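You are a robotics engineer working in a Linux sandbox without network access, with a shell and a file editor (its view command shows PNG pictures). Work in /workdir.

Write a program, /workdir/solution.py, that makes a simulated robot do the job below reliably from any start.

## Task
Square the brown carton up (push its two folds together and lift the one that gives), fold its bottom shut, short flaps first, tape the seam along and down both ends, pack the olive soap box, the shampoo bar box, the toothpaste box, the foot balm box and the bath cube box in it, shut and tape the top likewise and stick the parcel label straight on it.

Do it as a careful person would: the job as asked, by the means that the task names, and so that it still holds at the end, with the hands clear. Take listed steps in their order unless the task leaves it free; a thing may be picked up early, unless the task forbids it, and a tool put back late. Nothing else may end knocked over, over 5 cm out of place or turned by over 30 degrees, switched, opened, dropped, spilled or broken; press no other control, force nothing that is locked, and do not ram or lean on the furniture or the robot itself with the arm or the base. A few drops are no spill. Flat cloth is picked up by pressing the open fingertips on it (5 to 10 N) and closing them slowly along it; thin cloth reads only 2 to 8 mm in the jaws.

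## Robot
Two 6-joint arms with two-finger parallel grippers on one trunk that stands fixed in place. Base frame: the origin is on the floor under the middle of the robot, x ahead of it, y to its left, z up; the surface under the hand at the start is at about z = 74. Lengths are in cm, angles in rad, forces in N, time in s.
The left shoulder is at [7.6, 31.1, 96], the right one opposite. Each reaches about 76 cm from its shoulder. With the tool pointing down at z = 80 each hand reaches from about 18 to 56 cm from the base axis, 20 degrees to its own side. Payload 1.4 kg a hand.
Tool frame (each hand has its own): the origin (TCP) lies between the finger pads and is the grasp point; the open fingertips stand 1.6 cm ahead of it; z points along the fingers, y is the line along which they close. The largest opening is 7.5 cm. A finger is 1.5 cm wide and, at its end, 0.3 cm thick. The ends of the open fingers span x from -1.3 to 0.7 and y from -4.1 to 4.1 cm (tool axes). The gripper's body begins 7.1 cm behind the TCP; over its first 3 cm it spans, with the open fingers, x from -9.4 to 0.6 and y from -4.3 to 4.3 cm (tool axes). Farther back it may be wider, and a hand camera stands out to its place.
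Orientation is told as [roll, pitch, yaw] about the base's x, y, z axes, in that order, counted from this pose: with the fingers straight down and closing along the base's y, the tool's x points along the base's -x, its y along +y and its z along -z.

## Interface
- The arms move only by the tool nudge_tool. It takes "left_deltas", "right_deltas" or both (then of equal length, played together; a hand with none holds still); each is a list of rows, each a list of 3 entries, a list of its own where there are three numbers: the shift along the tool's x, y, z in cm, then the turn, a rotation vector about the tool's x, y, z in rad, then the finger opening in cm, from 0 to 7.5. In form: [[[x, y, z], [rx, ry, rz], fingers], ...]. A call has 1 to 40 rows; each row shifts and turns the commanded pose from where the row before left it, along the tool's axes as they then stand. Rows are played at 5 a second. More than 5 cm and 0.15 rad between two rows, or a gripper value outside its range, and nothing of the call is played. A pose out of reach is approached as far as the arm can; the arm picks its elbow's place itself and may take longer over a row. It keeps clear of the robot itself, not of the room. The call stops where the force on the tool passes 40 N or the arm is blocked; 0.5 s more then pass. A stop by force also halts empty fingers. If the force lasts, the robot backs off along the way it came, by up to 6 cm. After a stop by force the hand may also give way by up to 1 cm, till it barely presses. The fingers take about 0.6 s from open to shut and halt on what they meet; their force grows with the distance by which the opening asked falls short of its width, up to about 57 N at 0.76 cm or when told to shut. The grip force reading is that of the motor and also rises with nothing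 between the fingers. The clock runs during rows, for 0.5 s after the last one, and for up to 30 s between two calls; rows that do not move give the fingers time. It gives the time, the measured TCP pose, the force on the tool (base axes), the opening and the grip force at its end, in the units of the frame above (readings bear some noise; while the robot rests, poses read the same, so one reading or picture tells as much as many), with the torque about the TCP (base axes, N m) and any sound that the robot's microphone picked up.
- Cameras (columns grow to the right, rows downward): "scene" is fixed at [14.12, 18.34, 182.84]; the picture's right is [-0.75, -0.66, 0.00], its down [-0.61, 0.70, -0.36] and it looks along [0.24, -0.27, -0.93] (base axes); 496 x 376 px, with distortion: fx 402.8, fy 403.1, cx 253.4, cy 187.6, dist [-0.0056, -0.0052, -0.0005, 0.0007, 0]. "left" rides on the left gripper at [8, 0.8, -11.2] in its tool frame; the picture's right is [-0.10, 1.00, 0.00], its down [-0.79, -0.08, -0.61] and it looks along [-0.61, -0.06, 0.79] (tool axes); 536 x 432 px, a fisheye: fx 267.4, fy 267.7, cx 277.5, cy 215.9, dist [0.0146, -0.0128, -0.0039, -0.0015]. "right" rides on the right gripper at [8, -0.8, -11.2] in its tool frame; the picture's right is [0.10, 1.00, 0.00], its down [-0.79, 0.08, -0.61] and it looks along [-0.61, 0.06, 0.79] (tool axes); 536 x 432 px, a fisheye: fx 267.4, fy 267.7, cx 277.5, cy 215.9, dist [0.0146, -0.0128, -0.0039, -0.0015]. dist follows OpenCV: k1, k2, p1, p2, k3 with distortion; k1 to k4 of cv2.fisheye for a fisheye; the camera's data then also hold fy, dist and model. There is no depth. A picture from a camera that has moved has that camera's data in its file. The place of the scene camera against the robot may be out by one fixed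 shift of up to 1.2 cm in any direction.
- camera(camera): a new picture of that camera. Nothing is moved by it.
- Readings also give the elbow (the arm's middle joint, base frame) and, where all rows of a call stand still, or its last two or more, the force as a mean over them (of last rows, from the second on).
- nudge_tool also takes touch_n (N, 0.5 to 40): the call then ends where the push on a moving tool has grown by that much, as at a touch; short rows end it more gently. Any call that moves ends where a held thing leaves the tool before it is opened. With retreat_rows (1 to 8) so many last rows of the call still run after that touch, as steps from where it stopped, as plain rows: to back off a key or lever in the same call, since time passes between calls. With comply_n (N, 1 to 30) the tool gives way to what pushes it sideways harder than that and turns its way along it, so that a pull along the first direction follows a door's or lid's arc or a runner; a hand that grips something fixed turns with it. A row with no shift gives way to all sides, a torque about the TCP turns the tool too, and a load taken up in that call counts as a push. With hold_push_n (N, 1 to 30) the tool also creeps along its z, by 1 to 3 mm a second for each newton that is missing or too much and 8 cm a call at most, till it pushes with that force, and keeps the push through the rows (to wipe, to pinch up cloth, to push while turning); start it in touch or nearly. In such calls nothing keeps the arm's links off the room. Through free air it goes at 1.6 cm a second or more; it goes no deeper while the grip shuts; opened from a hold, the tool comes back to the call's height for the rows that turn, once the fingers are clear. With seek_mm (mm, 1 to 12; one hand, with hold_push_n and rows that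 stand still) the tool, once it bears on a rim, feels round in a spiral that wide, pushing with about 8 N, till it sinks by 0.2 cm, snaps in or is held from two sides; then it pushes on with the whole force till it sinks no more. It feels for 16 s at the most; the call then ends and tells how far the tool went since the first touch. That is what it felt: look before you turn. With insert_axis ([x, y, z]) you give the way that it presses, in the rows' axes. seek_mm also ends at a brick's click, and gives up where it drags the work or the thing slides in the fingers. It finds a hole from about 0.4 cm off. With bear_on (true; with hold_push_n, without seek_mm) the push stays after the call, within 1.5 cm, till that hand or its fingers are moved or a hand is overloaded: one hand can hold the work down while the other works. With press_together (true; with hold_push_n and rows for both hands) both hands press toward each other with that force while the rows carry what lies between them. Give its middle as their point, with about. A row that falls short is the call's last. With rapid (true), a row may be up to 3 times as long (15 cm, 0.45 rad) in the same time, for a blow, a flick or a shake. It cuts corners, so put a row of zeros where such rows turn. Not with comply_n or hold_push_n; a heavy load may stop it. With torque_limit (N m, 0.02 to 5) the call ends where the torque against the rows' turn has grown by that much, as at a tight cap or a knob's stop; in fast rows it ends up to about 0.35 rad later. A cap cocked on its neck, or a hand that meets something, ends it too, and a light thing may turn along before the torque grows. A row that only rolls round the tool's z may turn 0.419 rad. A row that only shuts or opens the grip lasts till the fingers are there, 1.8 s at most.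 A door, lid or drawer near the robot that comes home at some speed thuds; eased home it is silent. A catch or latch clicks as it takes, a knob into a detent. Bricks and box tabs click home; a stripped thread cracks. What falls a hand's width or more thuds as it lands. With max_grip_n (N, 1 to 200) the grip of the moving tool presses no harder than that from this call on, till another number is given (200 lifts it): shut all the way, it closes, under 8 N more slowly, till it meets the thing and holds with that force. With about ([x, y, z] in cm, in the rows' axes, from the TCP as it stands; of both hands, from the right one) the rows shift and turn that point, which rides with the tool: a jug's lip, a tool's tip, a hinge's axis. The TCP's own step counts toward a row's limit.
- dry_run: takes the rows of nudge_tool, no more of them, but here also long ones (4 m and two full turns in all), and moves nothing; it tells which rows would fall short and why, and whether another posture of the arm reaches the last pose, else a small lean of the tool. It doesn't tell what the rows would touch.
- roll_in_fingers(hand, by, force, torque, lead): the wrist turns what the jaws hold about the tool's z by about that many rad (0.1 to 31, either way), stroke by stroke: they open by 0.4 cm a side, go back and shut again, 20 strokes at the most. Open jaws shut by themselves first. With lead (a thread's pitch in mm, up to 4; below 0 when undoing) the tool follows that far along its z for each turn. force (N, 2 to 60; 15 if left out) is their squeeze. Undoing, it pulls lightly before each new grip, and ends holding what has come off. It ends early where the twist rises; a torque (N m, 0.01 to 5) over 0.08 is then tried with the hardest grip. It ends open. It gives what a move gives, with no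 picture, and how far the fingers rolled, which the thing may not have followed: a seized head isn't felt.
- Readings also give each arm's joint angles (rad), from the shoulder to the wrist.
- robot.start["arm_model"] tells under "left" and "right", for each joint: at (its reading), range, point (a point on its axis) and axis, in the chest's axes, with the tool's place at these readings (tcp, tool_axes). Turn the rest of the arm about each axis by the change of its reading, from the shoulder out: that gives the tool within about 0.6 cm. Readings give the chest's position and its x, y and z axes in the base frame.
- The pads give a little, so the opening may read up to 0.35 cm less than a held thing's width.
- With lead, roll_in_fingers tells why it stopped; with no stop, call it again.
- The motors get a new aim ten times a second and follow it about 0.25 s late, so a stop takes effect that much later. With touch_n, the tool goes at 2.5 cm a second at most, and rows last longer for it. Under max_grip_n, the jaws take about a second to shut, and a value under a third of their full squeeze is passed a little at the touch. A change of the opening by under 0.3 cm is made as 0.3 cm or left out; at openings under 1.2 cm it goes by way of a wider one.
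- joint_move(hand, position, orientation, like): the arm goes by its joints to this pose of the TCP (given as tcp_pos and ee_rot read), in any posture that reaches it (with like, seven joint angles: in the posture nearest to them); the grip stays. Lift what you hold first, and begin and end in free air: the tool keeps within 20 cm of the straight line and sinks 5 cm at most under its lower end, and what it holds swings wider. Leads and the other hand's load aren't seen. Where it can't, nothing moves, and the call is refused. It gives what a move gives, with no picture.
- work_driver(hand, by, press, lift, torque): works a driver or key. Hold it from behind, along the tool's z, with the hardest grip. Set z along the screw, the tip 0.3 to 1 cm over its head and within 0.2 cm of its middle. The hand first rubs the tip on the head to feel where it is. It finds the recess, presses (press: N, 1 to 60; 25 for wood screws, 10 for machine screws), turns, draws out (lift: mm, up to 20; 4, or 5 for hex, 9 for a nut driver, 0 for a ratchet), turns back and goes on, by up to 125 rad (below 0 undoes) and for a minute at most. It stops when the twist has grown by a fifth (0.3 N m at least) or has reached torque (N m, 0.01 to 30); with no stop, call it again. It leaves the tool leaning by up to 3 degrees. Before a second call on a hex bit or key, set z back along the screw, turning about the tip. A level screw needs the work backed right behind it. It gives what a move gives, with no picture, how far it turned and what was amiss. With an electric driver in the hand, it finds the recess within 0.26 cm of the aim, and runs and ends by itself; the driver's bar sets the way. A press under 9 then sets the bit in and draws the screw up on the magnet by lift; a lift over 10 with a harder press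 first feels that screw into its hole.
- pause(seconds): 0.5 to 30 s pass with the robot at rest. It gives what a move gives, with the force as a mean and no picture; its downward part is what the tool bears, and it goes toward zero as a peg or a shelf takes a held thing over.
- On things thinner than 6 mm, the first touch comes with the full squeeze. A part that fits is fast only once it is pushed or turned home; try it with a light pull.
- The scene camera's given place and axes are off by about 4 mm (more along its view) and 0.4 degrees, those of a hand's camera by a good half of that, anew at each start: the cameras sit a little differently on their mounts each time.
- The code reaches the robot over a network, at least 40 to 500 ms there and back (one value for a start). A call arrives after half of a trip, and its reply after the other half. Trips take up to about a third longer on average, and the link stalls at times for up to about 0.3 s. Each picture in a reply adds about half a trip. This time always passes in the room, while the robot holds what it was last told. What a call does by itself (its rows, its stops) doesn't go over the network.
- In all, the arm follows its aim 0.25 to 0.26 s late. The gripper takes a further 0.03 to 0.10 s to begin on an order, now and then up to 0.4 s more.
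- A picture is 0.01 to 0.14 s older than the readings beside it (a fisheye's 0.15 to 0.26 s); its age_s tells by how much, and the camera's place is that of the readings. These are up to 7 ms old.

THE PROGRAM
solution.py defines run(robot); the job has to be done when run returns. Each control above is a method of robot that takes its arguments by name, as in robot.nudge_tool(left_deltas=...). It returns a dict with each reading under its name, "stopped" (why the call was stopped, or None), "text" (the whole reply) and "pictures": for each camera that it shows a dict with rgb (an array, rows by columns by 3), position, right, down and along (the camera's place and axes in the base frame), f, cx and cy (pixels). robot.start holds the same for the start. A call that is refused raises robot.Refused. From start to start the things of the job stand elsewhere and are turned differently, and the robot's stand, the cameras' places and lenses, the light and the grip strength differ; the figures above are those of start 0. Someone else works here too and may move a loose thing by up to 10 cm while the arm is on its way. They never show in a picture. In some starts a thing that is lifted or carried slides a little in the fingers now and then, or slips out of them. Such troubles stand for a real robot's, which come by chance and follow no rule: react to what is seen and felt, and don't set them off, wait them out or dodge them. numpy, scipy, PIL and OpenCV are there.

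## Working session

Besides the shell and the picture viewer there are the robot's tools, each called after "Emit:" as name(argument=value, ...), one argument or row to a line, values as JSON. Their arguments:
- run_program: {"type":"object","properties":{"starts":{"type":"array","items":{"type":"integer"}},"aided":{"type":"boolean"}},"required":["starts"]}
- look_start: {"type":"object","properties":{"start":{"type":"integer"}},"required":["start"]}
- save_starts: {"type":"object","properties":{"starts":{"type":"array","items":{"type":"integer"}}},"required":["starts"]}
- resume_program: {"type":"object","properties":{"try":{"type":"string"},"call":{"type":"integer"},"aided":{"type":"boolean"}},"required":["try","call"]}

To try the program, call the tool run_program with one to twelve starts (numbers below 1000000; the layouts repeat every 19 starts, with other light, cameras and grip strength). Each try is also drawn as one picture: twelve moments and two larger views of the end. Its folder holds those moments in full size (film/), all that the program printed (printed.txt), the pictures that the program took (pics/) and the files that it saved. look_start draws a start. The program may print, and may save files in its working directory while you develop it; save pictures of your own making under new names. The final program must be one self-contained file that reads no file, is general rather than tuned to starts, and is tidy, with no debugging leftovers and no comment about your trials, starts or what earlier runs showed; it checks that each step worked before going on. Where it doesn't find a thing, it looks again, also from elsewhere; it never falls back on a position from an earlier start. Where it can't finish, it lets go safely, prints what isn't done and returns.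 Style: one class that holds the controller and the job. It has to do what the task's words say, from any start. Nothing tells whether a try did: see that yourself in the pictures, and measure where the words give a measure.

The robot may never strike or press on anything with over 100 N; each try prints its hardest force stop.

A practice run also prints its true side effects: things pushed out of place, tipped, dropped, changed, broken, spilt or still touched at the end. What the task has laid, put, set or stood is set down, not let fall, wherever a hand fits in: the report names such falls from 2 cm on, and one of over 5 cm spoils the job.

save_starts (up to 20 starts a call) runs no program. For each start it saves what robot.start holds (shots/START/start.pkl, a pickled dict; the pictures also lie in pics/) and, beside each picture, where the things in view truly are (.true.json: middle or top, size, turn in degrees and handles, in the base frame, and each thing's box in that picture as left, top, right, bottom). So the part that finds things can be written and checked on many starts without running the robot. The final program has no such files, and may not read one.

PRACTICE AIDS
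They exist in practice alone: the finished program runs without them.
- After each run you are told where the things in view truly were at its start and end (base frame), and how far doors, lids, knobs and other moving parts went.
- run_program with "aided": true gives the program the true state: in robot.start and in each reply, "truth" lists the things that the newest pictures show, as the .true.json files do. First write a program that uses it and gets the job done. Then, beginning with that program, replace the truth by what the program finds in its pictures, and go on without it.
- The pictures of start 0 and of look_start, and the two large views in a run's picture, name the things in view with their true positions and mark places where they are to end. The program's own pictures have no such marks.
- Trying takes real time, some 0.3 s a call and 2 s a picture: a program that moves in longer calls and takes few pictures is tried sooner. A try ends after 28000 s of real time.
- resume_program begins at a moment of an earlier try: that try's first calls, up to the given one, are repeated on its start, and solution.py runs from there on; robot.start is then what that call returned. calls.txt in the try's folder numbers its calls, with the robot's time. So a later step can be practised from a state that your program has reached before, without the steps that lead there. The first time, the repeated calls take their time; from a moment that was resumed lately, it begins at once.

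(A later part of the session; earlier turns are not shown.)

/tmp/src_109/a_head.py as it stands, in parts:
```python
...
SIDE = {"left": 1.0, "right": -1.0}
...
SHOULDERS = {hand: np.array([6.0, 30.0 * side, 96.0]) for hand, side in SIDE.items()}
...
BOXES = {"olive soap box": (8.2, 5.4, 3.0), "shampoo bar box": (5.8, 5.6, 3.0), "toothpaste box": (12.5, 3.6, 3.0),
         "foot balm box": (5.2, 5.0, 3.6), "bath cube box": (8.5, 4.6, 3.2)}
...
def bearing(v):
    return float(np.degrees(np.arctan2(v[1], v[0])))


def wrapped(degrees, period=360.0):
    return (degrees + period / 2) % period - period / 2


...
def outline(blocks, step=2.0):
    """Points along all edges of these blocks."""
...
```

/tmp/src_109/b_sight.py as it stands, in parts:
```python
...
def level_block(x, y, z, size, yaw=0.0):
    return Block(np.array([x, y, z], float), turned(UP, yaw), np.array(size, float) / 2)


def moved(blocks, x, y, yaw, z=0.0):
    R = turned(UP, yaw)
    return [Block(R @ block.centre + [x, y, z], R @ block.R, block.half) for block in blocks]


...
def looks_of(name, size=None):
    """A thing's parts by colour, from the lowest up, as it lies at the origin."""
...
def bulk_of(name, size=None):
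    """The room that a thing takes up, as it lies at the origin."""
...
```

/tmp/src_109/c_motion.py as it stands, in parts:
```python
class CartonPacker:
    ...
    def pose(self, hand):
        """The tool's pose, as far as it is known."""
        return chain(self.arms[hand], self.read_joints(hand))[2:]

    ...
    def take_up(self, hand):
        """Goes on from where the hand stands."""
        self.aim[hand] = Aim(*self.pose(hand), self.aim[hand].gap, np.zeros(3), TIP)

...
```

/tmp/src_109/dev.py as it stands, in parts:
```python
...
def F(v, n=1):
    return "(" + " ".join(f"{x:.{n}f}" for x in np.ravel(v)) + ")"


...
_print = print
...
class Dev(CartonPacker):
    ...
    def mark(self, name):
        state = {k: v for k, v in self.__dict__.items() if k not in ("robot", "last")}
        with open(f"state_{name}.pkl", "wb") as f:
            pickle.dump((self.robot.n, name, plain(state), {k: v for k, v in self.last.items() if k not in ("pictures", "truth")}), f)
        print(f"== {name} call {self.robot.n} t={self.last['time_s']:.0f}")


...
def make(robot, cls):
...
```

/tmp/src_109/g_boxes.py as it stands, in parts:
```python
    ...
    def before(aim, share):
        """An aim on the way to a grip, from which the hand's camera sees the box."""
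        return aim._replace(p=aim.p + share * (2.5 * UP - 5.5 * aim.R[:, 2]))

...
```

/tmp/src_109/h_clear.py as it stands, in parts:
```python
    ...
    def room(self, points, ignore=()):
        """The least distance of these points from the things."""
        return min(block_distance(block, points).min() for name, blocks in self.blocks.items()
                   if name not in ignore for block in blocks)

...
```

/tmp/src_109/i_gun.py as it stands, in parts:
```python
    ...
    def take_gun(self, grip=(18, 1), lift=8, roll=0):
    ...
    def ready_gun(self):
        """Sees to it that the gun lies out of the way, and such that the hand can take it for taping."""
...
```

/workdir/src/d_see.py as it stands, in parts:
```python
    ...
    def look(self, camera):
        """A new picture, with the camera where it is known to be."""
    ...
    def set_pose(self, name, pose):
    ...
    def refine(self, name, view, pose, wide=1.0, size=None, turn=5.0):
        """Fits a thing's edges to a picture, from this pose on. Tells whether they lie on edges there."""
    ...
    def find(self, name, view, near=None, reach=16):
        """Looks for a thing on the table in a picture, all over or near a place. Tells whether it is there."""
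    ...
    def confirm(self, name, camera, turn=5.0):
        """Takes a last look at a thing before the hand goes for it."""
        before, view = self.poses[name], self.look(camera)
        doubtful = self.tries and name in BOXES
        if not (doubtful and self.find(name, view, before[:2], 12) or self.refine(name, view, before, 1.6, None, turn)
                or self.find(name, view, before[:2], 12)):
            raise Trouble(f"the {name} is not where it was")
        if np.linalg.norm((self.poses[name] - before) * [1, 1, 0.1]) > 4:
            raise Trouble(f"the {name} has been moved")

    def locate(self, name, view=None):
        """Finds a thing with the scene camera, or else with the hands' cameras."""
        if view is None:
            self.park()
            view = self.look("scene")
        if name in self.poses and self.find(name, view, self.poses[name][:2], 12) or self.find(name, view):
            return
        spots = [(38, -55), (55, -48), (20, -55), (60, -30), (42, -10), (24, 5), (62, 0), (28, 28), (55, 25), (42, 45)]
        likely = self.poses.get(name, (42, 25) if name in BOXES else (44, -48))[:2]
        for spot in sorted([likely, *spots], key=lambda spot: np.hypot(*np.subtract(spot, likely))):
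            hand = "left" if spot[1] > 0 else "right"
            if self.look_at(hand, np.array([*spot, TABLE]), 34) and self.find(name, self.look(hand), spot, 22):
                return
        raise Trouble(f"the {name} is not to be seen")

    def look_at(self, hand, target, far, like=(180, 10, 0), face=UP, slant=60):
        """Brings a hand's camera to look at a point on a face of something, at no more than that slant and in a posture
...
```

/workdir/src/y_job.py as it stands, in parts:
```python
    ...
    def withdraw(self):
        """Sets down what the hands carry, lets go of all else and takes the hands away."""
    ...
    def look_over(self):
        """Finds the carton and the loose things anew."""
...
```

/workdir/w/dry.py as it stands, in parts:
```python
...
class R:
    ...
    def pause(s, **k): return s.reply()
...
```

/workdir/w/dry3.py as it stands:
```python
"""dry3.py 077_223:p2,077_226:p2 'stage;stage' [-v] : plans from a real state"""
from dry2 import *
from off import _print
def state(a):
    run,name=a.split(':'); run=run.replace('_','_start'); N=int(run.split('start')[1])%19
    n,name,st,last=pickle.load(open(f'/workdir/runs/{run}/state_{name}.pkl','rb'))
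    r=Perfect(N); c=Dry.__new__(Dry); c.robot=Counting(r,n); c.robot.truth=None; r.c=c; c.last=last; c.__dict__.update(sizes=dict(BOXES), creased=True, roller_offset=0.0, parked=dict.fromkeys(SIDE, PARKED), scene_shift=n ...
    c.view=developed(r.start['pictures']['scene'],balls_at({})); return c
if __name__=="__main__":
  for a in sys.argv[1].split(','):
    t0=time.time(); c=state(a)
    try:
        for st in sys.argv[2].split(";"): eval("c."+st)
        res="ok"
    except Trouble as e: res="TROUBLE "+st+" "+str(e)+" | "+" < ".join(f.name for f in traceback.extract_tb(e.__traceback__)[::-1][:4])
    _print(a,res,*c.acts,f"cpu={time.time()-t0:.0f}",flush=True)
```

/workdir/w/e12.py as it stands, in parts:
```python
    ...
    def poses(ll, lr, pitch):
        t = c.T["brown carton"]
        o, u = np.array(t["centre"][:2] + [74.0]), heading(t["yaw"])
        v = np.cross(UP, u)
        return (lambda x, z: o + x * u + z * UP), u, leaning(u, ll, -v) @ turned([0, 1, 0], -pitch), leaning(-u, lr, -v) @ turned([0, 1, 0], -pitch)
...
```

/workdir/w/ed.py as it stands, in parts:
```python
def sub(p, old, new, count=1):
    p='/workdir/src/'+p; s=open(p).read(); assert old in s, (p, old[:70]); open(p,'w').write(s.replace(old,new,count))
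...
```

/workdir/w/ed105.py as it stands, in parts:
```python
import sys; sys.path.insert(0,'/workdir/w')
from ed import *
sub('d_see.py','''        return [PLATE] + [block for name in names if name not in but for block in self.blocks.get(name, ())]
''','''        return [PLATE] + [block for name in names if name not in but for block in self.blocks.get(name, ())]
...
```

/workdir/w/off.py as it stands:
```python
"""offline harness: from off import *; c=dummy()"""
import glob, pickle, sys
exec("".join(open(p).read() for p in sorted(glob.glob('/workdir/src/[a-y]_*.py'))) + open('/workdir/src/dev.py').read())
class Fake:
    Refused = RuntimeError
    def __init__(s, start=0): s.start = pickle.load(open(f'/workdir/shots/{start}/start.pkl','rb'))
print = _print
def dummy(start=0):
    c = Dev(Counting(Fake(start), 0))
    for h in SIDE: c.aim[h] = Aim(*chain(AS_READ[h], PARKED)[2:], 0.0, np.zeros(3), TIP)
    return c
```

```bash
cd /workdir && cat > w/ed106.py <<'EOF'
import sys; sys.path.insert(0,'/workdir/w')
from ed import *
sub('d_see.py','''        if not (doubtful and self.find(name, view, before[:2], 12) or self.refine(name, view, before, 1.6, None, turn)
                or self.find(name, view, before[:2], 12)):
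''','''        if not (doubtful and self.find(name, view, before[:2], 12) or self.refine(name, view, before, 1.6, None, turn)
                or self.find(name, view, before[:2], 12) or doubtful and self.tries > 1):
''')
EOF
python3 w/ed106.py
for f in runs/*/log.txt; do grep -B1 "the gun has slipped" $f | grep MOVED | sed "s|^|$f |" | cut -c1-170; done; grep -n "GUN" src/a_head.py src/b_sight.py | head -20; sed -n '/^def looks_of/,/^def /p;/^def bulk_of/,/^def /p' src/b_sight.py
```

```text
runs/086_start309/log.txt    ** MOVED[186] blue tape gun [47.2, -50.0, 84.4] 26.0 -> [62.7, -48.6, 76.9] 99.0 hand 28
runs/087_start310/log.txt    ** MOVED[430] blue tape gun [42.0, -48.9, 84.4] 22.0 -> [52.4, -53.1, 76.9] -1.0 hand 20
runs/087_start318/log.txt    ** MOVED[295] blue tape gun [41.6, -50.5, 79.9] 26.0 -> [40.5, -52.2, 76.9] 22.0 hand 9
runs/087_start320/log.txt    ** MOVED[57] blue tape gun [53.0, -47.6, 80.3] 5.0 -> [62.1, -66.5, 76.8] 0.0 hand 25
runs/108_start358/log.txt    ** MOVED[520] blue tape gun [20.0, 7.7, 95.9] -39.0 -> [60.2, -48.2, 76.9] 38.0 hand 16
runs/109_start367/log.txt    ** MOVED[510] blue tape gun [41.3, -49.5, 84.5] 20.0 -> [64.8, -34.4, 76.9] 93.0 hand 35
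runs/109_start368/log.txt    ** MOVED[177] blue tape gun [36.3, -47.1, 76.9] 14.0 -> [35.5, -49.2, 76.9] 17.0 hand 10
runs/109_start368/log.txt    ** MOVED[465] blue tape gun [35.4, -49.6, 76.9] 16.0 -> [34.7, -51.1, 76.9] 15.0 hand 10
runs/109_start376/log.txt    ** MOVED[585] blue tape gun [5.3, -63.4, 76.9] -55.0 -> [2.5, -63.9, 76.9] -53.0 hand 10
src/a_head.py:63:GUN_GRIP = np.array([-5.6, -1.66, -0.3])  # in the gun's axes: x to its nose, y to its roll, z off its side plate
src/a_head.py:64:GUN_ROLLER = np.array([14.15, -4.8, 0.0])
src/a_head.py:65:GUN_BALLS = np.array([(x, -1.66, 0, 1.8) for x in (-14, -11.5, -9)] + [(14.15, -4.8, z, 1.2) for z in (-1.7, 0, 1.7)]
def looks_of(name, size=None):
    """A thing's parts by colour, from the lowest up, as it lies at the origin."""
    if name == "toothpaste box":
        return [("pale", [level_block(0, 0, TABLE + BOXES[name][2], (*BOXES[name][:2], 0.02))])]
    if name in BOXES:
        return [(name, bulk_of(name, size))]
    if name == "gun":
        roll, hub = ([level_block(3.7, 1.05, z, (wide, 0.27 * wide, high), yaw) for yaw in range(0, 180, 30)]
                     for wide, z, high in ((10.4, 76.9, 4.9), (6.9, 79.4, 0.1)))
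        handle = [level_block(-8.9, -1.66, 76.9, size) for size in ((12.8, 2.2, 2.5), (12.8, 1.4, 3.3))]
        return [("handle", handle), ("tape", roll), ("handle", hub)]
    if name == "feeder":
        return [("dark", [level_block(2.6, 0, 77.7, (11.8, 12, 7.4))]), ("white", [level_block(0, 0, 81.5, LABEL)])]
    if name == "label":
        return [("white", [level_block(0, 0, TABLE + 2 * HINGE[1] + CARD, LABEL)])]
    if name == "leaflet":
        return [("print", [SHEET])]
    return [("card", [level_block(0, 0, 74.5, (39, 26, 1.0))])]


def bulk_of(name, size=None):
def bulk_of(name, size=None):
    """The room that a thing takes up, as it lies at the origin."""
    if name in BOXES:
        size = size or BOXES[name]
        return [level_block(0, 0, TABLE + size[2] / 2, size)]
    if name == "leaflet":
        return [Block(np.array([8.6, 0.0, 86.1]), turned([0, 1, 0], 35.6), np.array([1.8, 22.5, 17.0]))]
    nose = [level_block(11.5, -3.6, 76.9, (7.6, 4.0, 5.8), -20)] if name == "gun" else []
    return [block for _, blocks in looks_of(name) for block in blocks][:8] + nose


def onto(view, points, z):
```

```bash
cd /workdir && sed -n '/def clearance/,/def is_parked/p' src/c_motion.py
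```

```text
    def clearance(self, hand, q, gap=None, ignore=()):
        """The least distance of the arm at these joint angles from the table, the things and the robot."""
        tool = self.tool_balls(hand, gap)
        (centres, radii), read = arm_balls(self.arms[hand], q, tool), arm_balls(AS_READ[hand], q, tool)[0]
        distance = np.minimum.reduce([block_distance(block, read) for block in BODY]) - self.body_margin
        if "table" not in ignore:
            distance = np.minimum(distance, centres[..., 2] - TABLE)
        for name, blocks in self.blocks.items():
            if name not in ignore:
                for block in blocks:
                    distance = np.minimum(distance, block_distance(block, centres))
        least = (distance - radii).min(-1)
        own = np.linalg.norm(read[..., 13:, None, :] - read[..., None, :8, :], axis=-1)
        least = np.minimum(least, (own - radii[13:, None] - radii[:8]).min((-1, -2)) + 1.0)
        least = np.minimum(least, (np.linalg.norm(read[..., 10:, :] - SHOULDERS[hand], axis=-1) - radii[10:]).min(-1) - 7.0)
        if "arm" not in ignore:
            least = np.minimum(least, self.arms_apart(hand, q, self.joints(OTHER[hand]), gap))
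        return least

    def rate(self, hand, aims, ignore=(), gap=None):
        """How well the arm reaches all these aims (rad), and how clear it keeps there (cm)."""
        q, margins = self.solved(hand, aims)
        reach = margins.min()
        if len(q) > 1 and np.abs(np.diff(q[:, 3:], axis=0)).max() > 2.0:
            reach = -1.0
        if reach < 0.02:
            return reach, -99.0
        if any(aim.push is not None for aim in aims):
            reach = min(reach, self.reach(hand, *zip(*(self.command(hand, aim) for aim in aims))))
        return reach, self.clearance(hand, q, aims[0].gap if gap is None else gap, ignore).min()

    def ranked(self, hand, plan, options, ignore=(), need=0.3, enough=2.5, count=1):
        """The options whose aims, as `plan` gives them, cost least, are well reached and keep clear."""
        found = []
        for cost, option in options:
            if len(found) == count and -cost <= found[-1][0]:
                break
            aims = plan(hand, *option)
            reach, clear = self.rate(hand, aims, ignore)
            if reach > 0.03 and clear >= need:
                found.append((-cost - 4 * max(0.25 - reach, 0) - 0.5 * max(enough - clear, 0), option, aims))
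                found = sorted(found, key=lambda f: -f[0])[:count]
        return found

    def choose(self, hands, plan, options, what, **rules):
        """The best hand and option."""
        found = [(score, hand, option) for hand in hands
                 for score, option, _ in self.ranked(hand, plan, options, **rules)]
        if not found:
            raise NoWay(f"there is no way to {what}")
        print("   choose", what, re.sub(r"np.float64.([-0-9]+(.[0-9]{1,2})?)[0-9]*.", r"\1", str(found)))  #dbg
        return max(found, key=lambda f: f[0])[1:]

    def choose_pair(self, plan, options, what, ignore=(), count=12, **rules):
        """An option for each hand, such that the arms keep apart while they go through them together."""
        options = options if isinstance(options, dict) else dict.fromkeys(SIDE, options)
        found = {hand: [(score, option, self.solved(hand, aims)[0], aims[0].gap) for score, option, aims in
                        self.ranked(hand, plan, options[hand], (*ignore, "arm"), count=count, **rules)] for hand in SIDE}
        best, best_score = None, -np.inf
        for left, right in itertools.product(found["left"], found["right"]):
            if left[0] + right[0] > best_score:
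                apart = self.arms_apart("left", left[2], right[2], left[3], right[3]).min()
                score = left[0] + right[0] - 0.5 * max(2.0 - apart, 0)
                if apart > 0 and score > best_score:
                    best, best_score = {"left": left[1], "right": right[1]}, score
        if not best:
            raise NoWay(f"there is no way to {what}")
        print("   pair", what, round(best_score, 2), best, [F(self.rate(h, plan(h, *best[h]), (*ignore, "arm")), 2) for h in SIDE])  #dbg
        return best

    def route(self, hand, goal, gap, ignore):
        """Joint angles of a free way from where the arm is to the goal."""
        start = self.joints(hand)
        at_ends = self.clearance(hand, np.array([start, goal]), gap, ignore)

        def line(a, b):
            return np.linspace(a, b, int(np.abs(b - a).max() / 0.04) + 2)

        def spare(q):
            off = np.abs(q[:, None] - np.array([start, goal])).max(-1)
            return self.clearance(hand, q, gap, ignore) - np.minimum(3.0, (at_ends - 0.3 + 4 * off).min(-1))

        def free(a, b):
            return spare(line(a, b)).min() >= 0

        straight = line(start, goal)
        arch = np.abs(np.sin(np.linspace(0, np.pi, len(straight))))[:, None] ** 0.6 * [0, -1, 0, 0, 0, 0]
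        ways = [way for way in (straight + rise * min(len(straight) / 15, 1) * arch for rise in (0, 0.14, 0.3))
                if spare(way).min() >= 0 and way[:, 1].min() > LIMITS[1, 0]]
        if ways:
            return max(ways, key=lambda way: np.minimum(spare(way), 4.0).mean())
        usual = np.array([[-1.6, -0.9, 0.3, -9, 0.3, -9], [1.3, 1.2, 2.4, 9, 2.8, 9], start, goal])
        low = np.maximum(LIMITS[:, 0] + 0.05, usual.min(0))
        high = np.minimum(LIMITS[:, 1] - 0.05, usual.max(0) + 0.15)
        trees = [[(start, None)], [(goal, None)]]
        for k in range(1500):
            tree, facing = trees[k % 2], trees[1 - k % 2]
            target = self.random.uniform(low, high)
            if k % 4 < 2:
                near = tree[self.random.integers(len(tree))][0]
                target = np.clip(near + self.random.normal([0, -0.25, -0.1, 0.1, 0, 0], 0.25), low, high)
            parent = min(tree, key=lambda node: np.linalg.norm(node[0] - target))
            q = parent[0] + (target - parent[0]) * min(1.0, 0.7 / np.linalg.norm(target - parent[0]))
            if not free(parent[0], q):
                continue
            tree.append((q, parent))
            across = min(facing, key=lambda node: np.linalg.norm(node[0] - q))
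            if free(q, across[0]):
                halves = []
                for node in (tree[-1], across)[::1 if k % 2 == 0 else -1]:
                    halves.append([])
                    while node:
                        halves[-1].append(node[0])
                        node = node[1]
                way = np.vstack([line(a, b)[:-1] for a, b in itertools.pairwise(halves[0][::-1] + halves[1])] + [goal])
                for _ in range(30):
                    a, b = sorted(self.random.integers(len(way), size=2))
                    if b > a + 2 and free(way[a], way[b]):
                        way = np.vstack([way[:a], line(way[a], way[b]), way[b + 1:]])
                return way
        raise Trouble(f"the {hand} arm finds no free way")

    def paced(self, hand, way, count=None):
        """So many joint angles along a way, a row each, that the tool goes evenly and slows down at the end."""
        p, R = chain(self.arms[hand], way)[2:]
        turns = np.linalg.norm(rotvec(np.swapaxes(R[:-1], 1, 2) @ R[1:]), axis=1)
        sizes = np.maximum.reduce([np.linalg.norm(np.diff(p, axis=0), axis=1) / 3.8, turns / 0.125,
                                   np.abs(np.diff(way, axis=0)).max(1) / 0.2])
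        gone = np.concatenate([[0], np.cumsum(sizes + 1e-6)])
        steps = np.cumsum([*np.ones(max((count or int(gone[-1]) + 3) - 3, 0)), 0.6, 0.3, 0.1])
        marks = gone[-1] * steps / steps[-1]
        return np.column_stack([np.interp(marks, gone, angles) for angles in way.T])

    def travel(self, left=None, right=None, ignore=(), rest=0):
        """Takes one hand or both through free air to their aims."""
        aims = {hand: self.completed(hand, aim)[-1] for hand, aim in (("left", left), ("right", right))
                if aim is not None}
        goals = {}
        for hand, aim in aims.items():
            goals[hand], margin = inverse_kinematics(self.arms[hand], aim.p, aim.R)
            if margin < 0:
                raise Trouble(f"the {hand} arm does not reach far enough")
        gaps = {hand: max(aim.gap, self.aim[hand].gap) for hand, aim in aims.items()}
        both = len(aims) == 2
        ways = {hand: self.route(hand, goals[hand], gaps[hand], tuple(ignore) + ("arm",) * both) for hand in aims}
        count = max(len(self.paced(hand, way)) for hand, way in ways.items())
        ways = {hand: self.paced(hand, way, count) for hand, way in ways.items()}
        if both:
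            apart = self.arms_apart("left", ways["left"], ways["right"])
            if apart.min() < min(3.0, apart[0] - 0.3, apart[-1] - 0.3):
                order = sorted(aims, key=lambda h: -self.arms_apart(h, goals[h], self.joints(OTHER[h])))
                for hand in order:
                    self.travel(**{hand: aims[hand]}, ignore=ignore, rest=rest)
                return
        paths = {hand: [Aim(p, R, aims[hand].gap, None, np.zeros(3)) for p, R in zip(*chain(self.arms[hand], way)[2:])]
                 for hand, way in ways.items()}
        if not self.move(**paths, step=4.9, turn=0.148, rest=rest):
            nearly = all(np.abs(self.joints(hand) - goals[hand]).max() < 0.2 for hand in aims)
            if not (nearly and self.move(**aims, step=1.0, turn=0.04, rest=rest)):
                raise Trouble("an arm met something on its way")

    def is_parked(self, hand):
```

```bash
cd /workdir && cat > w/s45.py <<'EOF'
"""slipped gun: can it be made ready?"""
from dry3 import *
from off import _print
rng=np.random.default_rng(int(sys.argv[1])); n=0
while n<int(sys.argv[2]):
    a=rng.choice(["109_367:fold2","109_352:fold2","109_370:fold1","109_373:fold2","109_368:fold1","109_378:fold2"])
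    c=state(a); pose=np.array([rng.uniform(45,67),rng.uniform(-68,-26),rng.uniform(-20,125)])
    if c.room(outline(moved(bulk_of("gun"),*pose)),("gun",))<0: continue
    n+=1; c.set_pose("gun",pose); t0=time.time()
    try: c.ready_gun(); c.take_gun(); res="ok"
    except Trouble as e: res="TROUBLE "+str(e)+" | "+" < ".join(f.name for f in traceback.extract_tb(e.__traceback__)[::-1][:3])
    h=moved([level_block(-5.6,-1.66,76.9,(1,1,1))],*pose)[0].centre
    _print(a,F(pose,0),"far",round(np.hypot(*(h-SHOULDERS["right"])[:2])),"cross",round(wrapped(pose[2]-bearing(h-SHOULDERS["right"]))),res,*c.acts,f"cpu={time.time()-t0:.0f}",flush=True)
EOF
(w/py s45.py 1 18 > /tmp/o1 2>&1 &  w/py s45.py 2 18 > /tmp/o2 2>&1; wait); cat /tmp/o1 /tmp/o2 | cut -c1-190
```

```text
109_370:fold1 (66 -62 118) far 73 cross 147 TROUBLE there is no way to move the tape gun | choose < shift_gun < ready_gun cpu=0
109_352:fold2 (57 -67 89) far 68 cross 128 TROUBLE there is no way to move the tape gun | choose < shift_gun < ready_gun cpu=0
109_370:fold1 (57 -54 94) far 61 cross 124 ok gun(57 -54 94)(47 -49 60) gun(47 -49 60)(47 -49 26) cpu=2
109_367:fold2 (55 -62 38) far 59 cross 78 ok gun(55 -62 38)(45 -49 27) cpu=1
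109_352:fold2 (49 -57 89) far 56 cross 125 ok gun(49 -57 89)(52 -54 25) cpu=1
109_368:fold1 (66 -46 -3) far 57 cross 15 ok gun(66 -46 -3)(37 -47 15) cpu=1
109_367:fold2 (59 -35 69) far 53 cross 81 ok gun(59 -35 69)(45 -49 27) cpu=1
109_368:fold1 (46 -46 47) far 43 cross 76 ok gun(46 -46 47)(37 -47 15) cpu=1
109_378:fold2 (46 -41 104) far 46 cross 124 ok gun(46 -41 104)(47 -49 30) cpu=1
109_352:fold2 (51 -33 54) far 44 cross 65 ok gun(51 -33 54)(52 -54 25) cpu=1
109_368:fold1 (63 -60 -8) far 59 cross 23 ok gun(63 -60 -8)(37 -47 15) cpu=1
109_352:fold2 (64 -31 48) far 56 cross 55 ok gun(64 -31 48)(52 -54 25) cpu=1
109_378:fold2 (51 -68 74) far 63 cross 118 ok gun(51 -68 74)(47 -49 30) cpu=1
109_352:fold2 (63 -56 11) far 60 cross 40 ok gun(63 -56 11)(52 -54 25) cpu=1
109_378:fold2 (56 -30 41) far 47 cross 48 ok [r -0.2 feeder in move] gun(56 -30 41)(47 -49 30) cpu=1
109_367:fold2 (58 -67 78) far 68 cross 117 ok gun(58 -67 78)(45 -49 52) cpu=1
109_378:fold2 (46 -33 4) far 35 cross 13 ok [r -1.0 feeder in move] gun(46 -33 4)(47 -49 30) cpu=1
109_368:fold1 (53 -55 80) far 57 cross 113 ok gun(53 -55 80)(37 -47 15) cpu=1
109_367:fold2 (48 -50 77) far 50 cross 108 ok gun(48 -50 77)(45 -49 27) cpu=1
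109_378:fold2 (59 -27 79) far 54 cross 82 TROUBLE there is no way to move the tape gun | choose < shift_gun < ready_gun cpu=1
109_370:fold1 (54 -60 30) far 56 cross 68 ok gun(54 -60 30)(47 -49 26) cpu=1
109_373:fold2 (65 -48 81) far 65 cross 102 ok [r -0.5 feeder in move] gun(65 -48 81)(36 -49 15) cpu=1
109_368:fold1 (47 -60 108) far 56 cross 146 ok gun(47 -60 108)(37 -47 61) gun(37 -47 61)(37 -47 15) cpu=1
109_367:fold2 (60 -32 73) far 55 cross 82 ok gun(60 -32 73)(45 -49 27) cpu=1
109_370:fold1 (56 -43 105) far 56 cross 124 ok gun(56 -43 105)(47 -49 26) cpu=1
109_370:fold1 (55 -31 69) far 49 cross 76 ok gun(55 -31 69)(47 -49 26) cpu=1
109_368:fold1 (57 -59 -5) far 54 cross 28 ok gun(57 -59 -5)(37 -47 15) cpu=1
109_367:fold2 (63 -52 121) far 67 cross 144 TROUBLE there is no way to move the tape gun | choose < shift_gun < ready_gun cpu=0
109_368:fold1 (62 -51 8) far 56 cross 33 ok gun(62 -51 8)(37 -47 15) cpu=1
109_373:fold2 (49 -60 68) far 56 cross 108 ok gun(49 -60 68)(36 -49 15) cpu=1
109_367:fold2 (45 -33 -6) far 34 cross 1 ok gun(45 -33 -6)(45 -49 27) cpu=1
109_367:fold2 (55 -47 70) far 54 cross 96 ok gun(55 -47 70)(45 -49 27) cpu=1
109_373:fold2 (60 -45 -14) far 51 cross 3 ok gun(60 -45 -14)(36 -49 15) cpu=1
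109_352:fold2 (52 -29 94) far 48 cross 99 ok gun(52 -29 94)(52 -54 25) cpu=1
109_367:fold2 (52 -68 100) far 64 cross 142 ok gun(52 -68 100)(45 -49 64) gun(45 -49 64)(45 -49 27) cpu=1
109_367:fold2 (47 -66 122) far 60 cross 163 ok gun(47 -66 122)(45 -49 75) gun(45 -49 75)(45 -49 27) cpu=1
```

```bash
cd /workdir && ls runs/087_start320 runs/087_start320/film; sed -n '/MOVED\[57/,$p' runs/087_start320/log.txt | cut -c1-200 | head -20; sed -n '/^def stances/,/^def /p' src/*.py; sed -n 40,75p src/a_head.py
```

```text
runs/087_start320:
calls.txt
film.png
log.txt
looks.pkl
printed.txt
solution.py
state_survey.pkl
   ** MOVED[57] blue tape gun [53.0, -47.6, 80.3] 5.0 -> [62.1, -66.5, 76.8] 0.0 hand 25
!! TROUBLE room 57 the gun has slipped out of the fingers | stopped in row 6 (right hand): the held thing left the tool; the commanded pose is now the measured one | play < play < move < travel
Trouble: the gun has slipped out of the fingers.
   find[61s] flat 0.85/0.98/(-0.0) (50 -1 -79) err (-0.3 -0.5 0.8)
!! TROUBLE room 84 the gun is not to be seen | None | locate < look_over < attempt
Trouble: the gun is not to be seen.
   find[90s] flat 0.85/0.98/(-0.0) (50 -1 -79) err (-0.3 -0.5 0.8)
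!! TROUBLE room 113 the gun is not to be seen | None | locate < look_over < attempt
Trouble: the gun is not to be seen.
   find[119s] flat 0.85/0.98/(-0.0) (50 -1 -79) err (-0.3 -0.5 0.8)
!! TROUBLE room 142 the gun is not to be seen | None | locate < look_over < attempt
Trouble: the gun is not to be seen.
   find[148s] flat 0.85/0.98/(-0.0) (50 -1 -79) err (-0.3 -0.5 0.8)
!! TROUBLE room 171 the gun is not to be seen | None | locate < look_over < attempt
Trouble: the gun is not to be seen.
def stances(name):
    """The length, width and height of a box for each face that it may have come to rest on."""
    if name not in BOXES or name == "toothpaste box":
        return [BOXES.get(name)]
    long, wide, thick = BOXES[name]
    return [(long, wide, thick), (long, thick, wide), (wide, thick, long)][:2 + (long > 6)]


def looks_of(name, size=None):
Tube = namedtuple("Tube", "centre R shear shut flaps")
PLATE = Block(np.array([5.0, 0.0, 83.5]), np.eye(3), np.array([10.5, 40.5, 5.5]))  # on which the arms stand
BODY = [Block(np.array(centre, float), np.eye(3), np.array(half, float)) for centre, half in  # which the arms keep off
        (((0, 0, 80), (16, 40, 10)), ((0, 0, 83), (17, 43.4, 3.8)), ((-5, 0, 140), (7, 5, 50)))]

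# The postures (spin, forward, sideways) in which a hand's camera looks at the flat carton, where, and from how far.
SIGHTINGS = ((180, 0, 0, 0, 0, 28), (120, 0, -25, 5, 6, 25), (90, 15, 0, -4, -4, 30), (90, 45, 25, 6, 0, 26),
             (150, 30, 25, 8, -4, 26), (180, -15, 0, 6, 10, 24), (210, 30, -25, 8, 12, 26), (270, 45, -25, 3, -3, 27),
             (270, 15, 0, -5, 6, 30), (240, 0, 25, 0, 0, 26), (180, 15, 0, 12, 20, 32))

# ---- the things ----
LONG, WIDE, FLAP, CARD = 11.5, 8.0, 8.0, 0.35  # the carton's half length and half width inside, a flap, the card
HINGE = (4.7, 5.1)  # the creases of the short and the long flaps, from the middle of the walls
CARTON = ("carton", "walls", "short flaps", "long flaps")
BOXES = {"olive soap box": (8.2, 5.4, 3.0), "shampoo bar box": (5.8, 5.6, 3.0), "toothpaste box": (12.5, 3.6, 3.0),
         "foot balm box": (5.2, 5.0, 3.6), "bath cube box": (8.5, 4.6, 3.2)}
# Where the boxes go, in this order: how far toward the carton's left end, on which side of its middle, the inner
# edge's distance from that, how far the box leans when it is let go, and on how high a box it lies.
PLACES = {"shampoo bar box": (-7.3, 1, 1.0, 24, 0), "foot balm box": (-7.5, -1, 0.7, 14, 0),
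          "olive soap box": (0.7, 1, 1.1, 22, 0), "bath cube box": (0.6, -1, 0.7, 12, 0),
          "toothpaste box": (-3.7, 1, 1.6, 12, 3.0)}
# How far from the left shoulder each box may lie for the grip with which it is packed.
REACHES = {"bath cube box": 56, "olive soap box": 58, "toothpaste box": 66, "foot balm box": 68, "shampoo bar box": 68}
GUN_GRIP = np.array([-5.6, -1.66, -0.3])  # in the gun's axes: x to its nose, y to its roll, z off its side plate
GUN_ROLLER = np.array([14.15, -4.8, 0.0])
GUN_BALLS = np.array([(x, -1.66, 0, 1.8) for x in (-14, -11.5, -9)] + [(14.15, -4.8, z, 1.2) for z in (-1.7, 0, 1.7)]
                     + [(3.7 + 2.6 * np.cos(a), 1.05 + 2.6 * np.sin(a), 0, 2.8) for a in np.arange(6) * np.pi / 3]
                     + [(10.5, -3.3, z, 1.6) for z in (-1.4, 1.4)])
# Where the carton lies or stands, and its yaw: to be squared up, for its short flaps, for the tape, to be packed.
SITES = {"flat": (44.5, -11.0, -98), "fold": (41.0, -4.0, -90), "tape": (39.7, -7.0, -33), "pack": (40.0, 0.0, -41)}
SITE = [Block(np.array([x, y, TABLE]), Rotation.from_euler("z", yaw, degrees=True).as_matrix(), np.array([*half, 10.0]))
        for x, y, yaw, half in ((0, -33, 0, (50, 50)), (0, -44, 0, (61, 50)), (50, 6, 45, (7.8, 7.8)))]  # kept free for that
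HANDY = np.array([42.0, 25.0, TABLE])  # where the left hand takes a box with ease
LABEL = (11.4, 7.6, 0.02)

ls: cannot access 'runs/087_start320/film': No such file or directory
```

View /workdir/runs/087_start320/film.png

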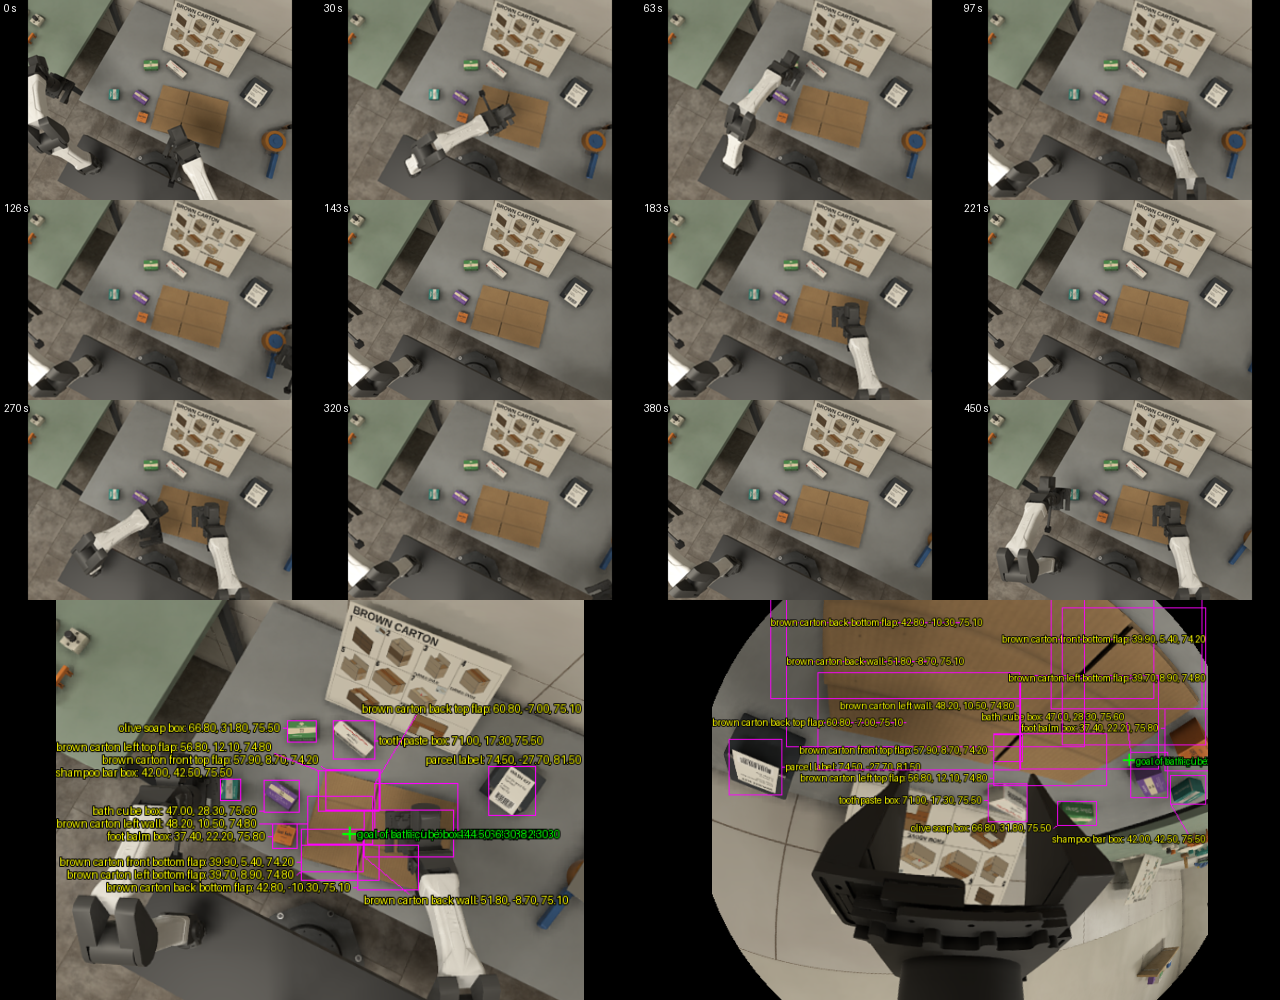

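```bash
cd /workdir && cat src/dev.py | sed -n 1,243p | cut -c1-190 | sed -n '/^def make/,$p'; sed -n 55,66p runs/087_start320/calls.txt | cut -c1-150; cat build.py; cat w/e56.py
```

```text
def make(robot, cls):
    if STATE:
        n, name, state, last = pickle.loads(zlib.decompress(base64.b64decode(STATE)))
        c = cls.__new__(cls)
        c.robot, c.last = Counting(robot, n), last
        c.__dict__.update(sizes=dict(BOXES), parked=dict.fromkeys(SIDE, PARKED), creased=False, roller_offset=0.0, roller_trim=0.0, scene_shift=np.zeros(3), body_margin=0.0)
        c.__dict__.update(revive(state)); c.blocks.pop('robot', None)
        return c, name
    return cls(Counting(robot, 0)), None


NAMES = "survey room open fold1 tape1 turn p1 p2 p3 p4 p5 fold2 tape2 gun label".split()


def stages(robot, last="label"):
    c, stage = make(robot, Dev)
    import time
    for name, (_, step) in list(zip(NAMES, c.steps()))[NAMES.index(stage) + 1 if stage else 0:NAMES.index(last) + 1]:
        c.stage = name
        try:
            if not c.attempt(step):
                _print("gave up", name); return c
        except Exception:
            print(traceback.format_exc()); _print("crash", name, c.robot.n); return c
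        c.mark(name); print("   cpu", round(time.process_time()))
    _print("done")
    return c
55 131.3 s nudge_tool
56 132.9 s nudge_tool
57 135.0 s nudge_tool
58 136.5 s nudge_tool
59 138.1 s nudge_tool
60 141.9 s nudge_tool
61 142.1 s camera
62 143.0 s camera
63 151.8 s nudge_tool
64 152.1 s camera
65 155.8 s nudge_tool
66 156.1 s camera
"""usage: build.py extra.py [state.pkl]   (dev build)  |  build.py final"""
import sys, glob, base64, zlib, pickle
parts = sorted(glob.glob('/workdir/src/[a-y]_*.py'))
s = "".join(open(p).read() for p in parts)
if sys.argv[1] == 'final':
    s += open('/workdir/src/z_run.py').read()
    s = ''.join(l for l in s.splitlines(True) if '#dbg' not in l)
else:
    st = ''
    if len(sys.argv) > 2:
        raw = open(sys.argv[2], 'rb').read()
        st = base64.b64encode(zlib.compress(raw)).decode()
        print('resume at call', pickle.loads(raw)[:2])
    s += open('/workdir/src/dev.py').read() + f"\nSTATE = '{st}'\n" + open(sys.argv[1]).read()
compile(s, 'solution.py', 'exec')
open('/workdir/solution.py', 'w').write(s)
def run(robot):
    stages(robot, "fold2")
```

```bash
cd /workdir && cat > w/ed107.py <<'EOF'
import sys; sys.path.insert(0,'/workdir/w')
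from ed import *
sub('b_sight.py','''    """The length, width and height of a box for each face that it may have come to rest on."""
    if name not in BOXES or name == "toothpaste box":
        return [BOXES.get(name)]
''','''    """The length, width and height of a box for each face that it may have come to rest on; for the gun, its side."""
    if name not in BOXES or name == "toothpaste box":
        return [1, -1] if name == "gun" else [BOXES.get(name)]
''')
sub('b_sight.py','''        roll, hub = ([level_block(3.7, 1.05, z, (wide, 0.27 * wide, high), yaw) for yaw in range(0, 180, 30)]
''','''        roll, hub = ([level_block(3.7, 2.71 * (size or 1) - 1.66, z, (wide, 0.27 * wide, high), yaw) for yaw in range(0, 180, 30)]
''')
sub('b_sight.py','''    nose = [level_block(11.5, -3.6, 76.9, (7.6, 4.0, 5.8), -20)] if name == "gun" else []
    return [block for _, blocks in looks_of(name) for block in blocks][:8] + nose
''','''    nose = [level_block(11.5, -1.94 * (size or 1) - 1.66, 76.9, (7.6, 4.0, 5.8), -20 * (size or 1))] if name == "gun" else []
    return [block for _, blocks in looks_of(name, size) for block in blocks][:8] + nose
''')
sub('d_see.py','spots = [(38, -55), (55, -48), (20, -55), (60, -30), (42, -10), (24, 5), (62, 0), (28, 28), (55, 25), (42, 45)]',
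 '''spots = [(38, -55), (55, -48), (20, -55), (56, -68), (30, -72), (60, -30), (42, -10), (24, 5), (62, 0), (28, 28),
                 (55, 25), (42, 45)]''')
EOF
python3 w/ed107.py
cat > w/e57.py <<'EOF'
def run(robot):
    c, stage = make(robot, Dev)
    c.stage = "room"; c.tries = 1
    c.last = c.robot.pause(seconds=0.5)
    for h in SIDE: c.take_up(h)
    c.gun_home = c.poses["gun"]; del c.blocks["gun"]
    c.withdraw(); c.look_over()
    _print(c.sizes["gun"], c.poses["gun"], c.scores)
    c.mark("found")
    c.look_at("right", np.array([*c.poses["gun"][:2], 77]), 26); c.look("right")
EOF
python3 build.py w/e57.py runs/087_start320/state_survey.pkl; sed -n '/def take_up/,/def /p' src/c_motion.py
```

```text
resume at call (50, 'survey')
    def take_up(self, hand):
        """Goes on from where the hand stands."""
        self.aim[hand] = Aim(*self.pose(hand), self.aim[hand].gap, np.zeros(3), TIP)

    def start_afresh(self, hand):
```

Emit:
resume_program(
  try="087_start320",
  call=57,
  aided=true,
)

```text
refused: try: one of 109_start379, 109_start365, 109_start367, 109_start338, 109_start373, 109_start368, 109_start378, 109_start370, 109_start352, 109_start372, 109_start357, 109_start376
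```

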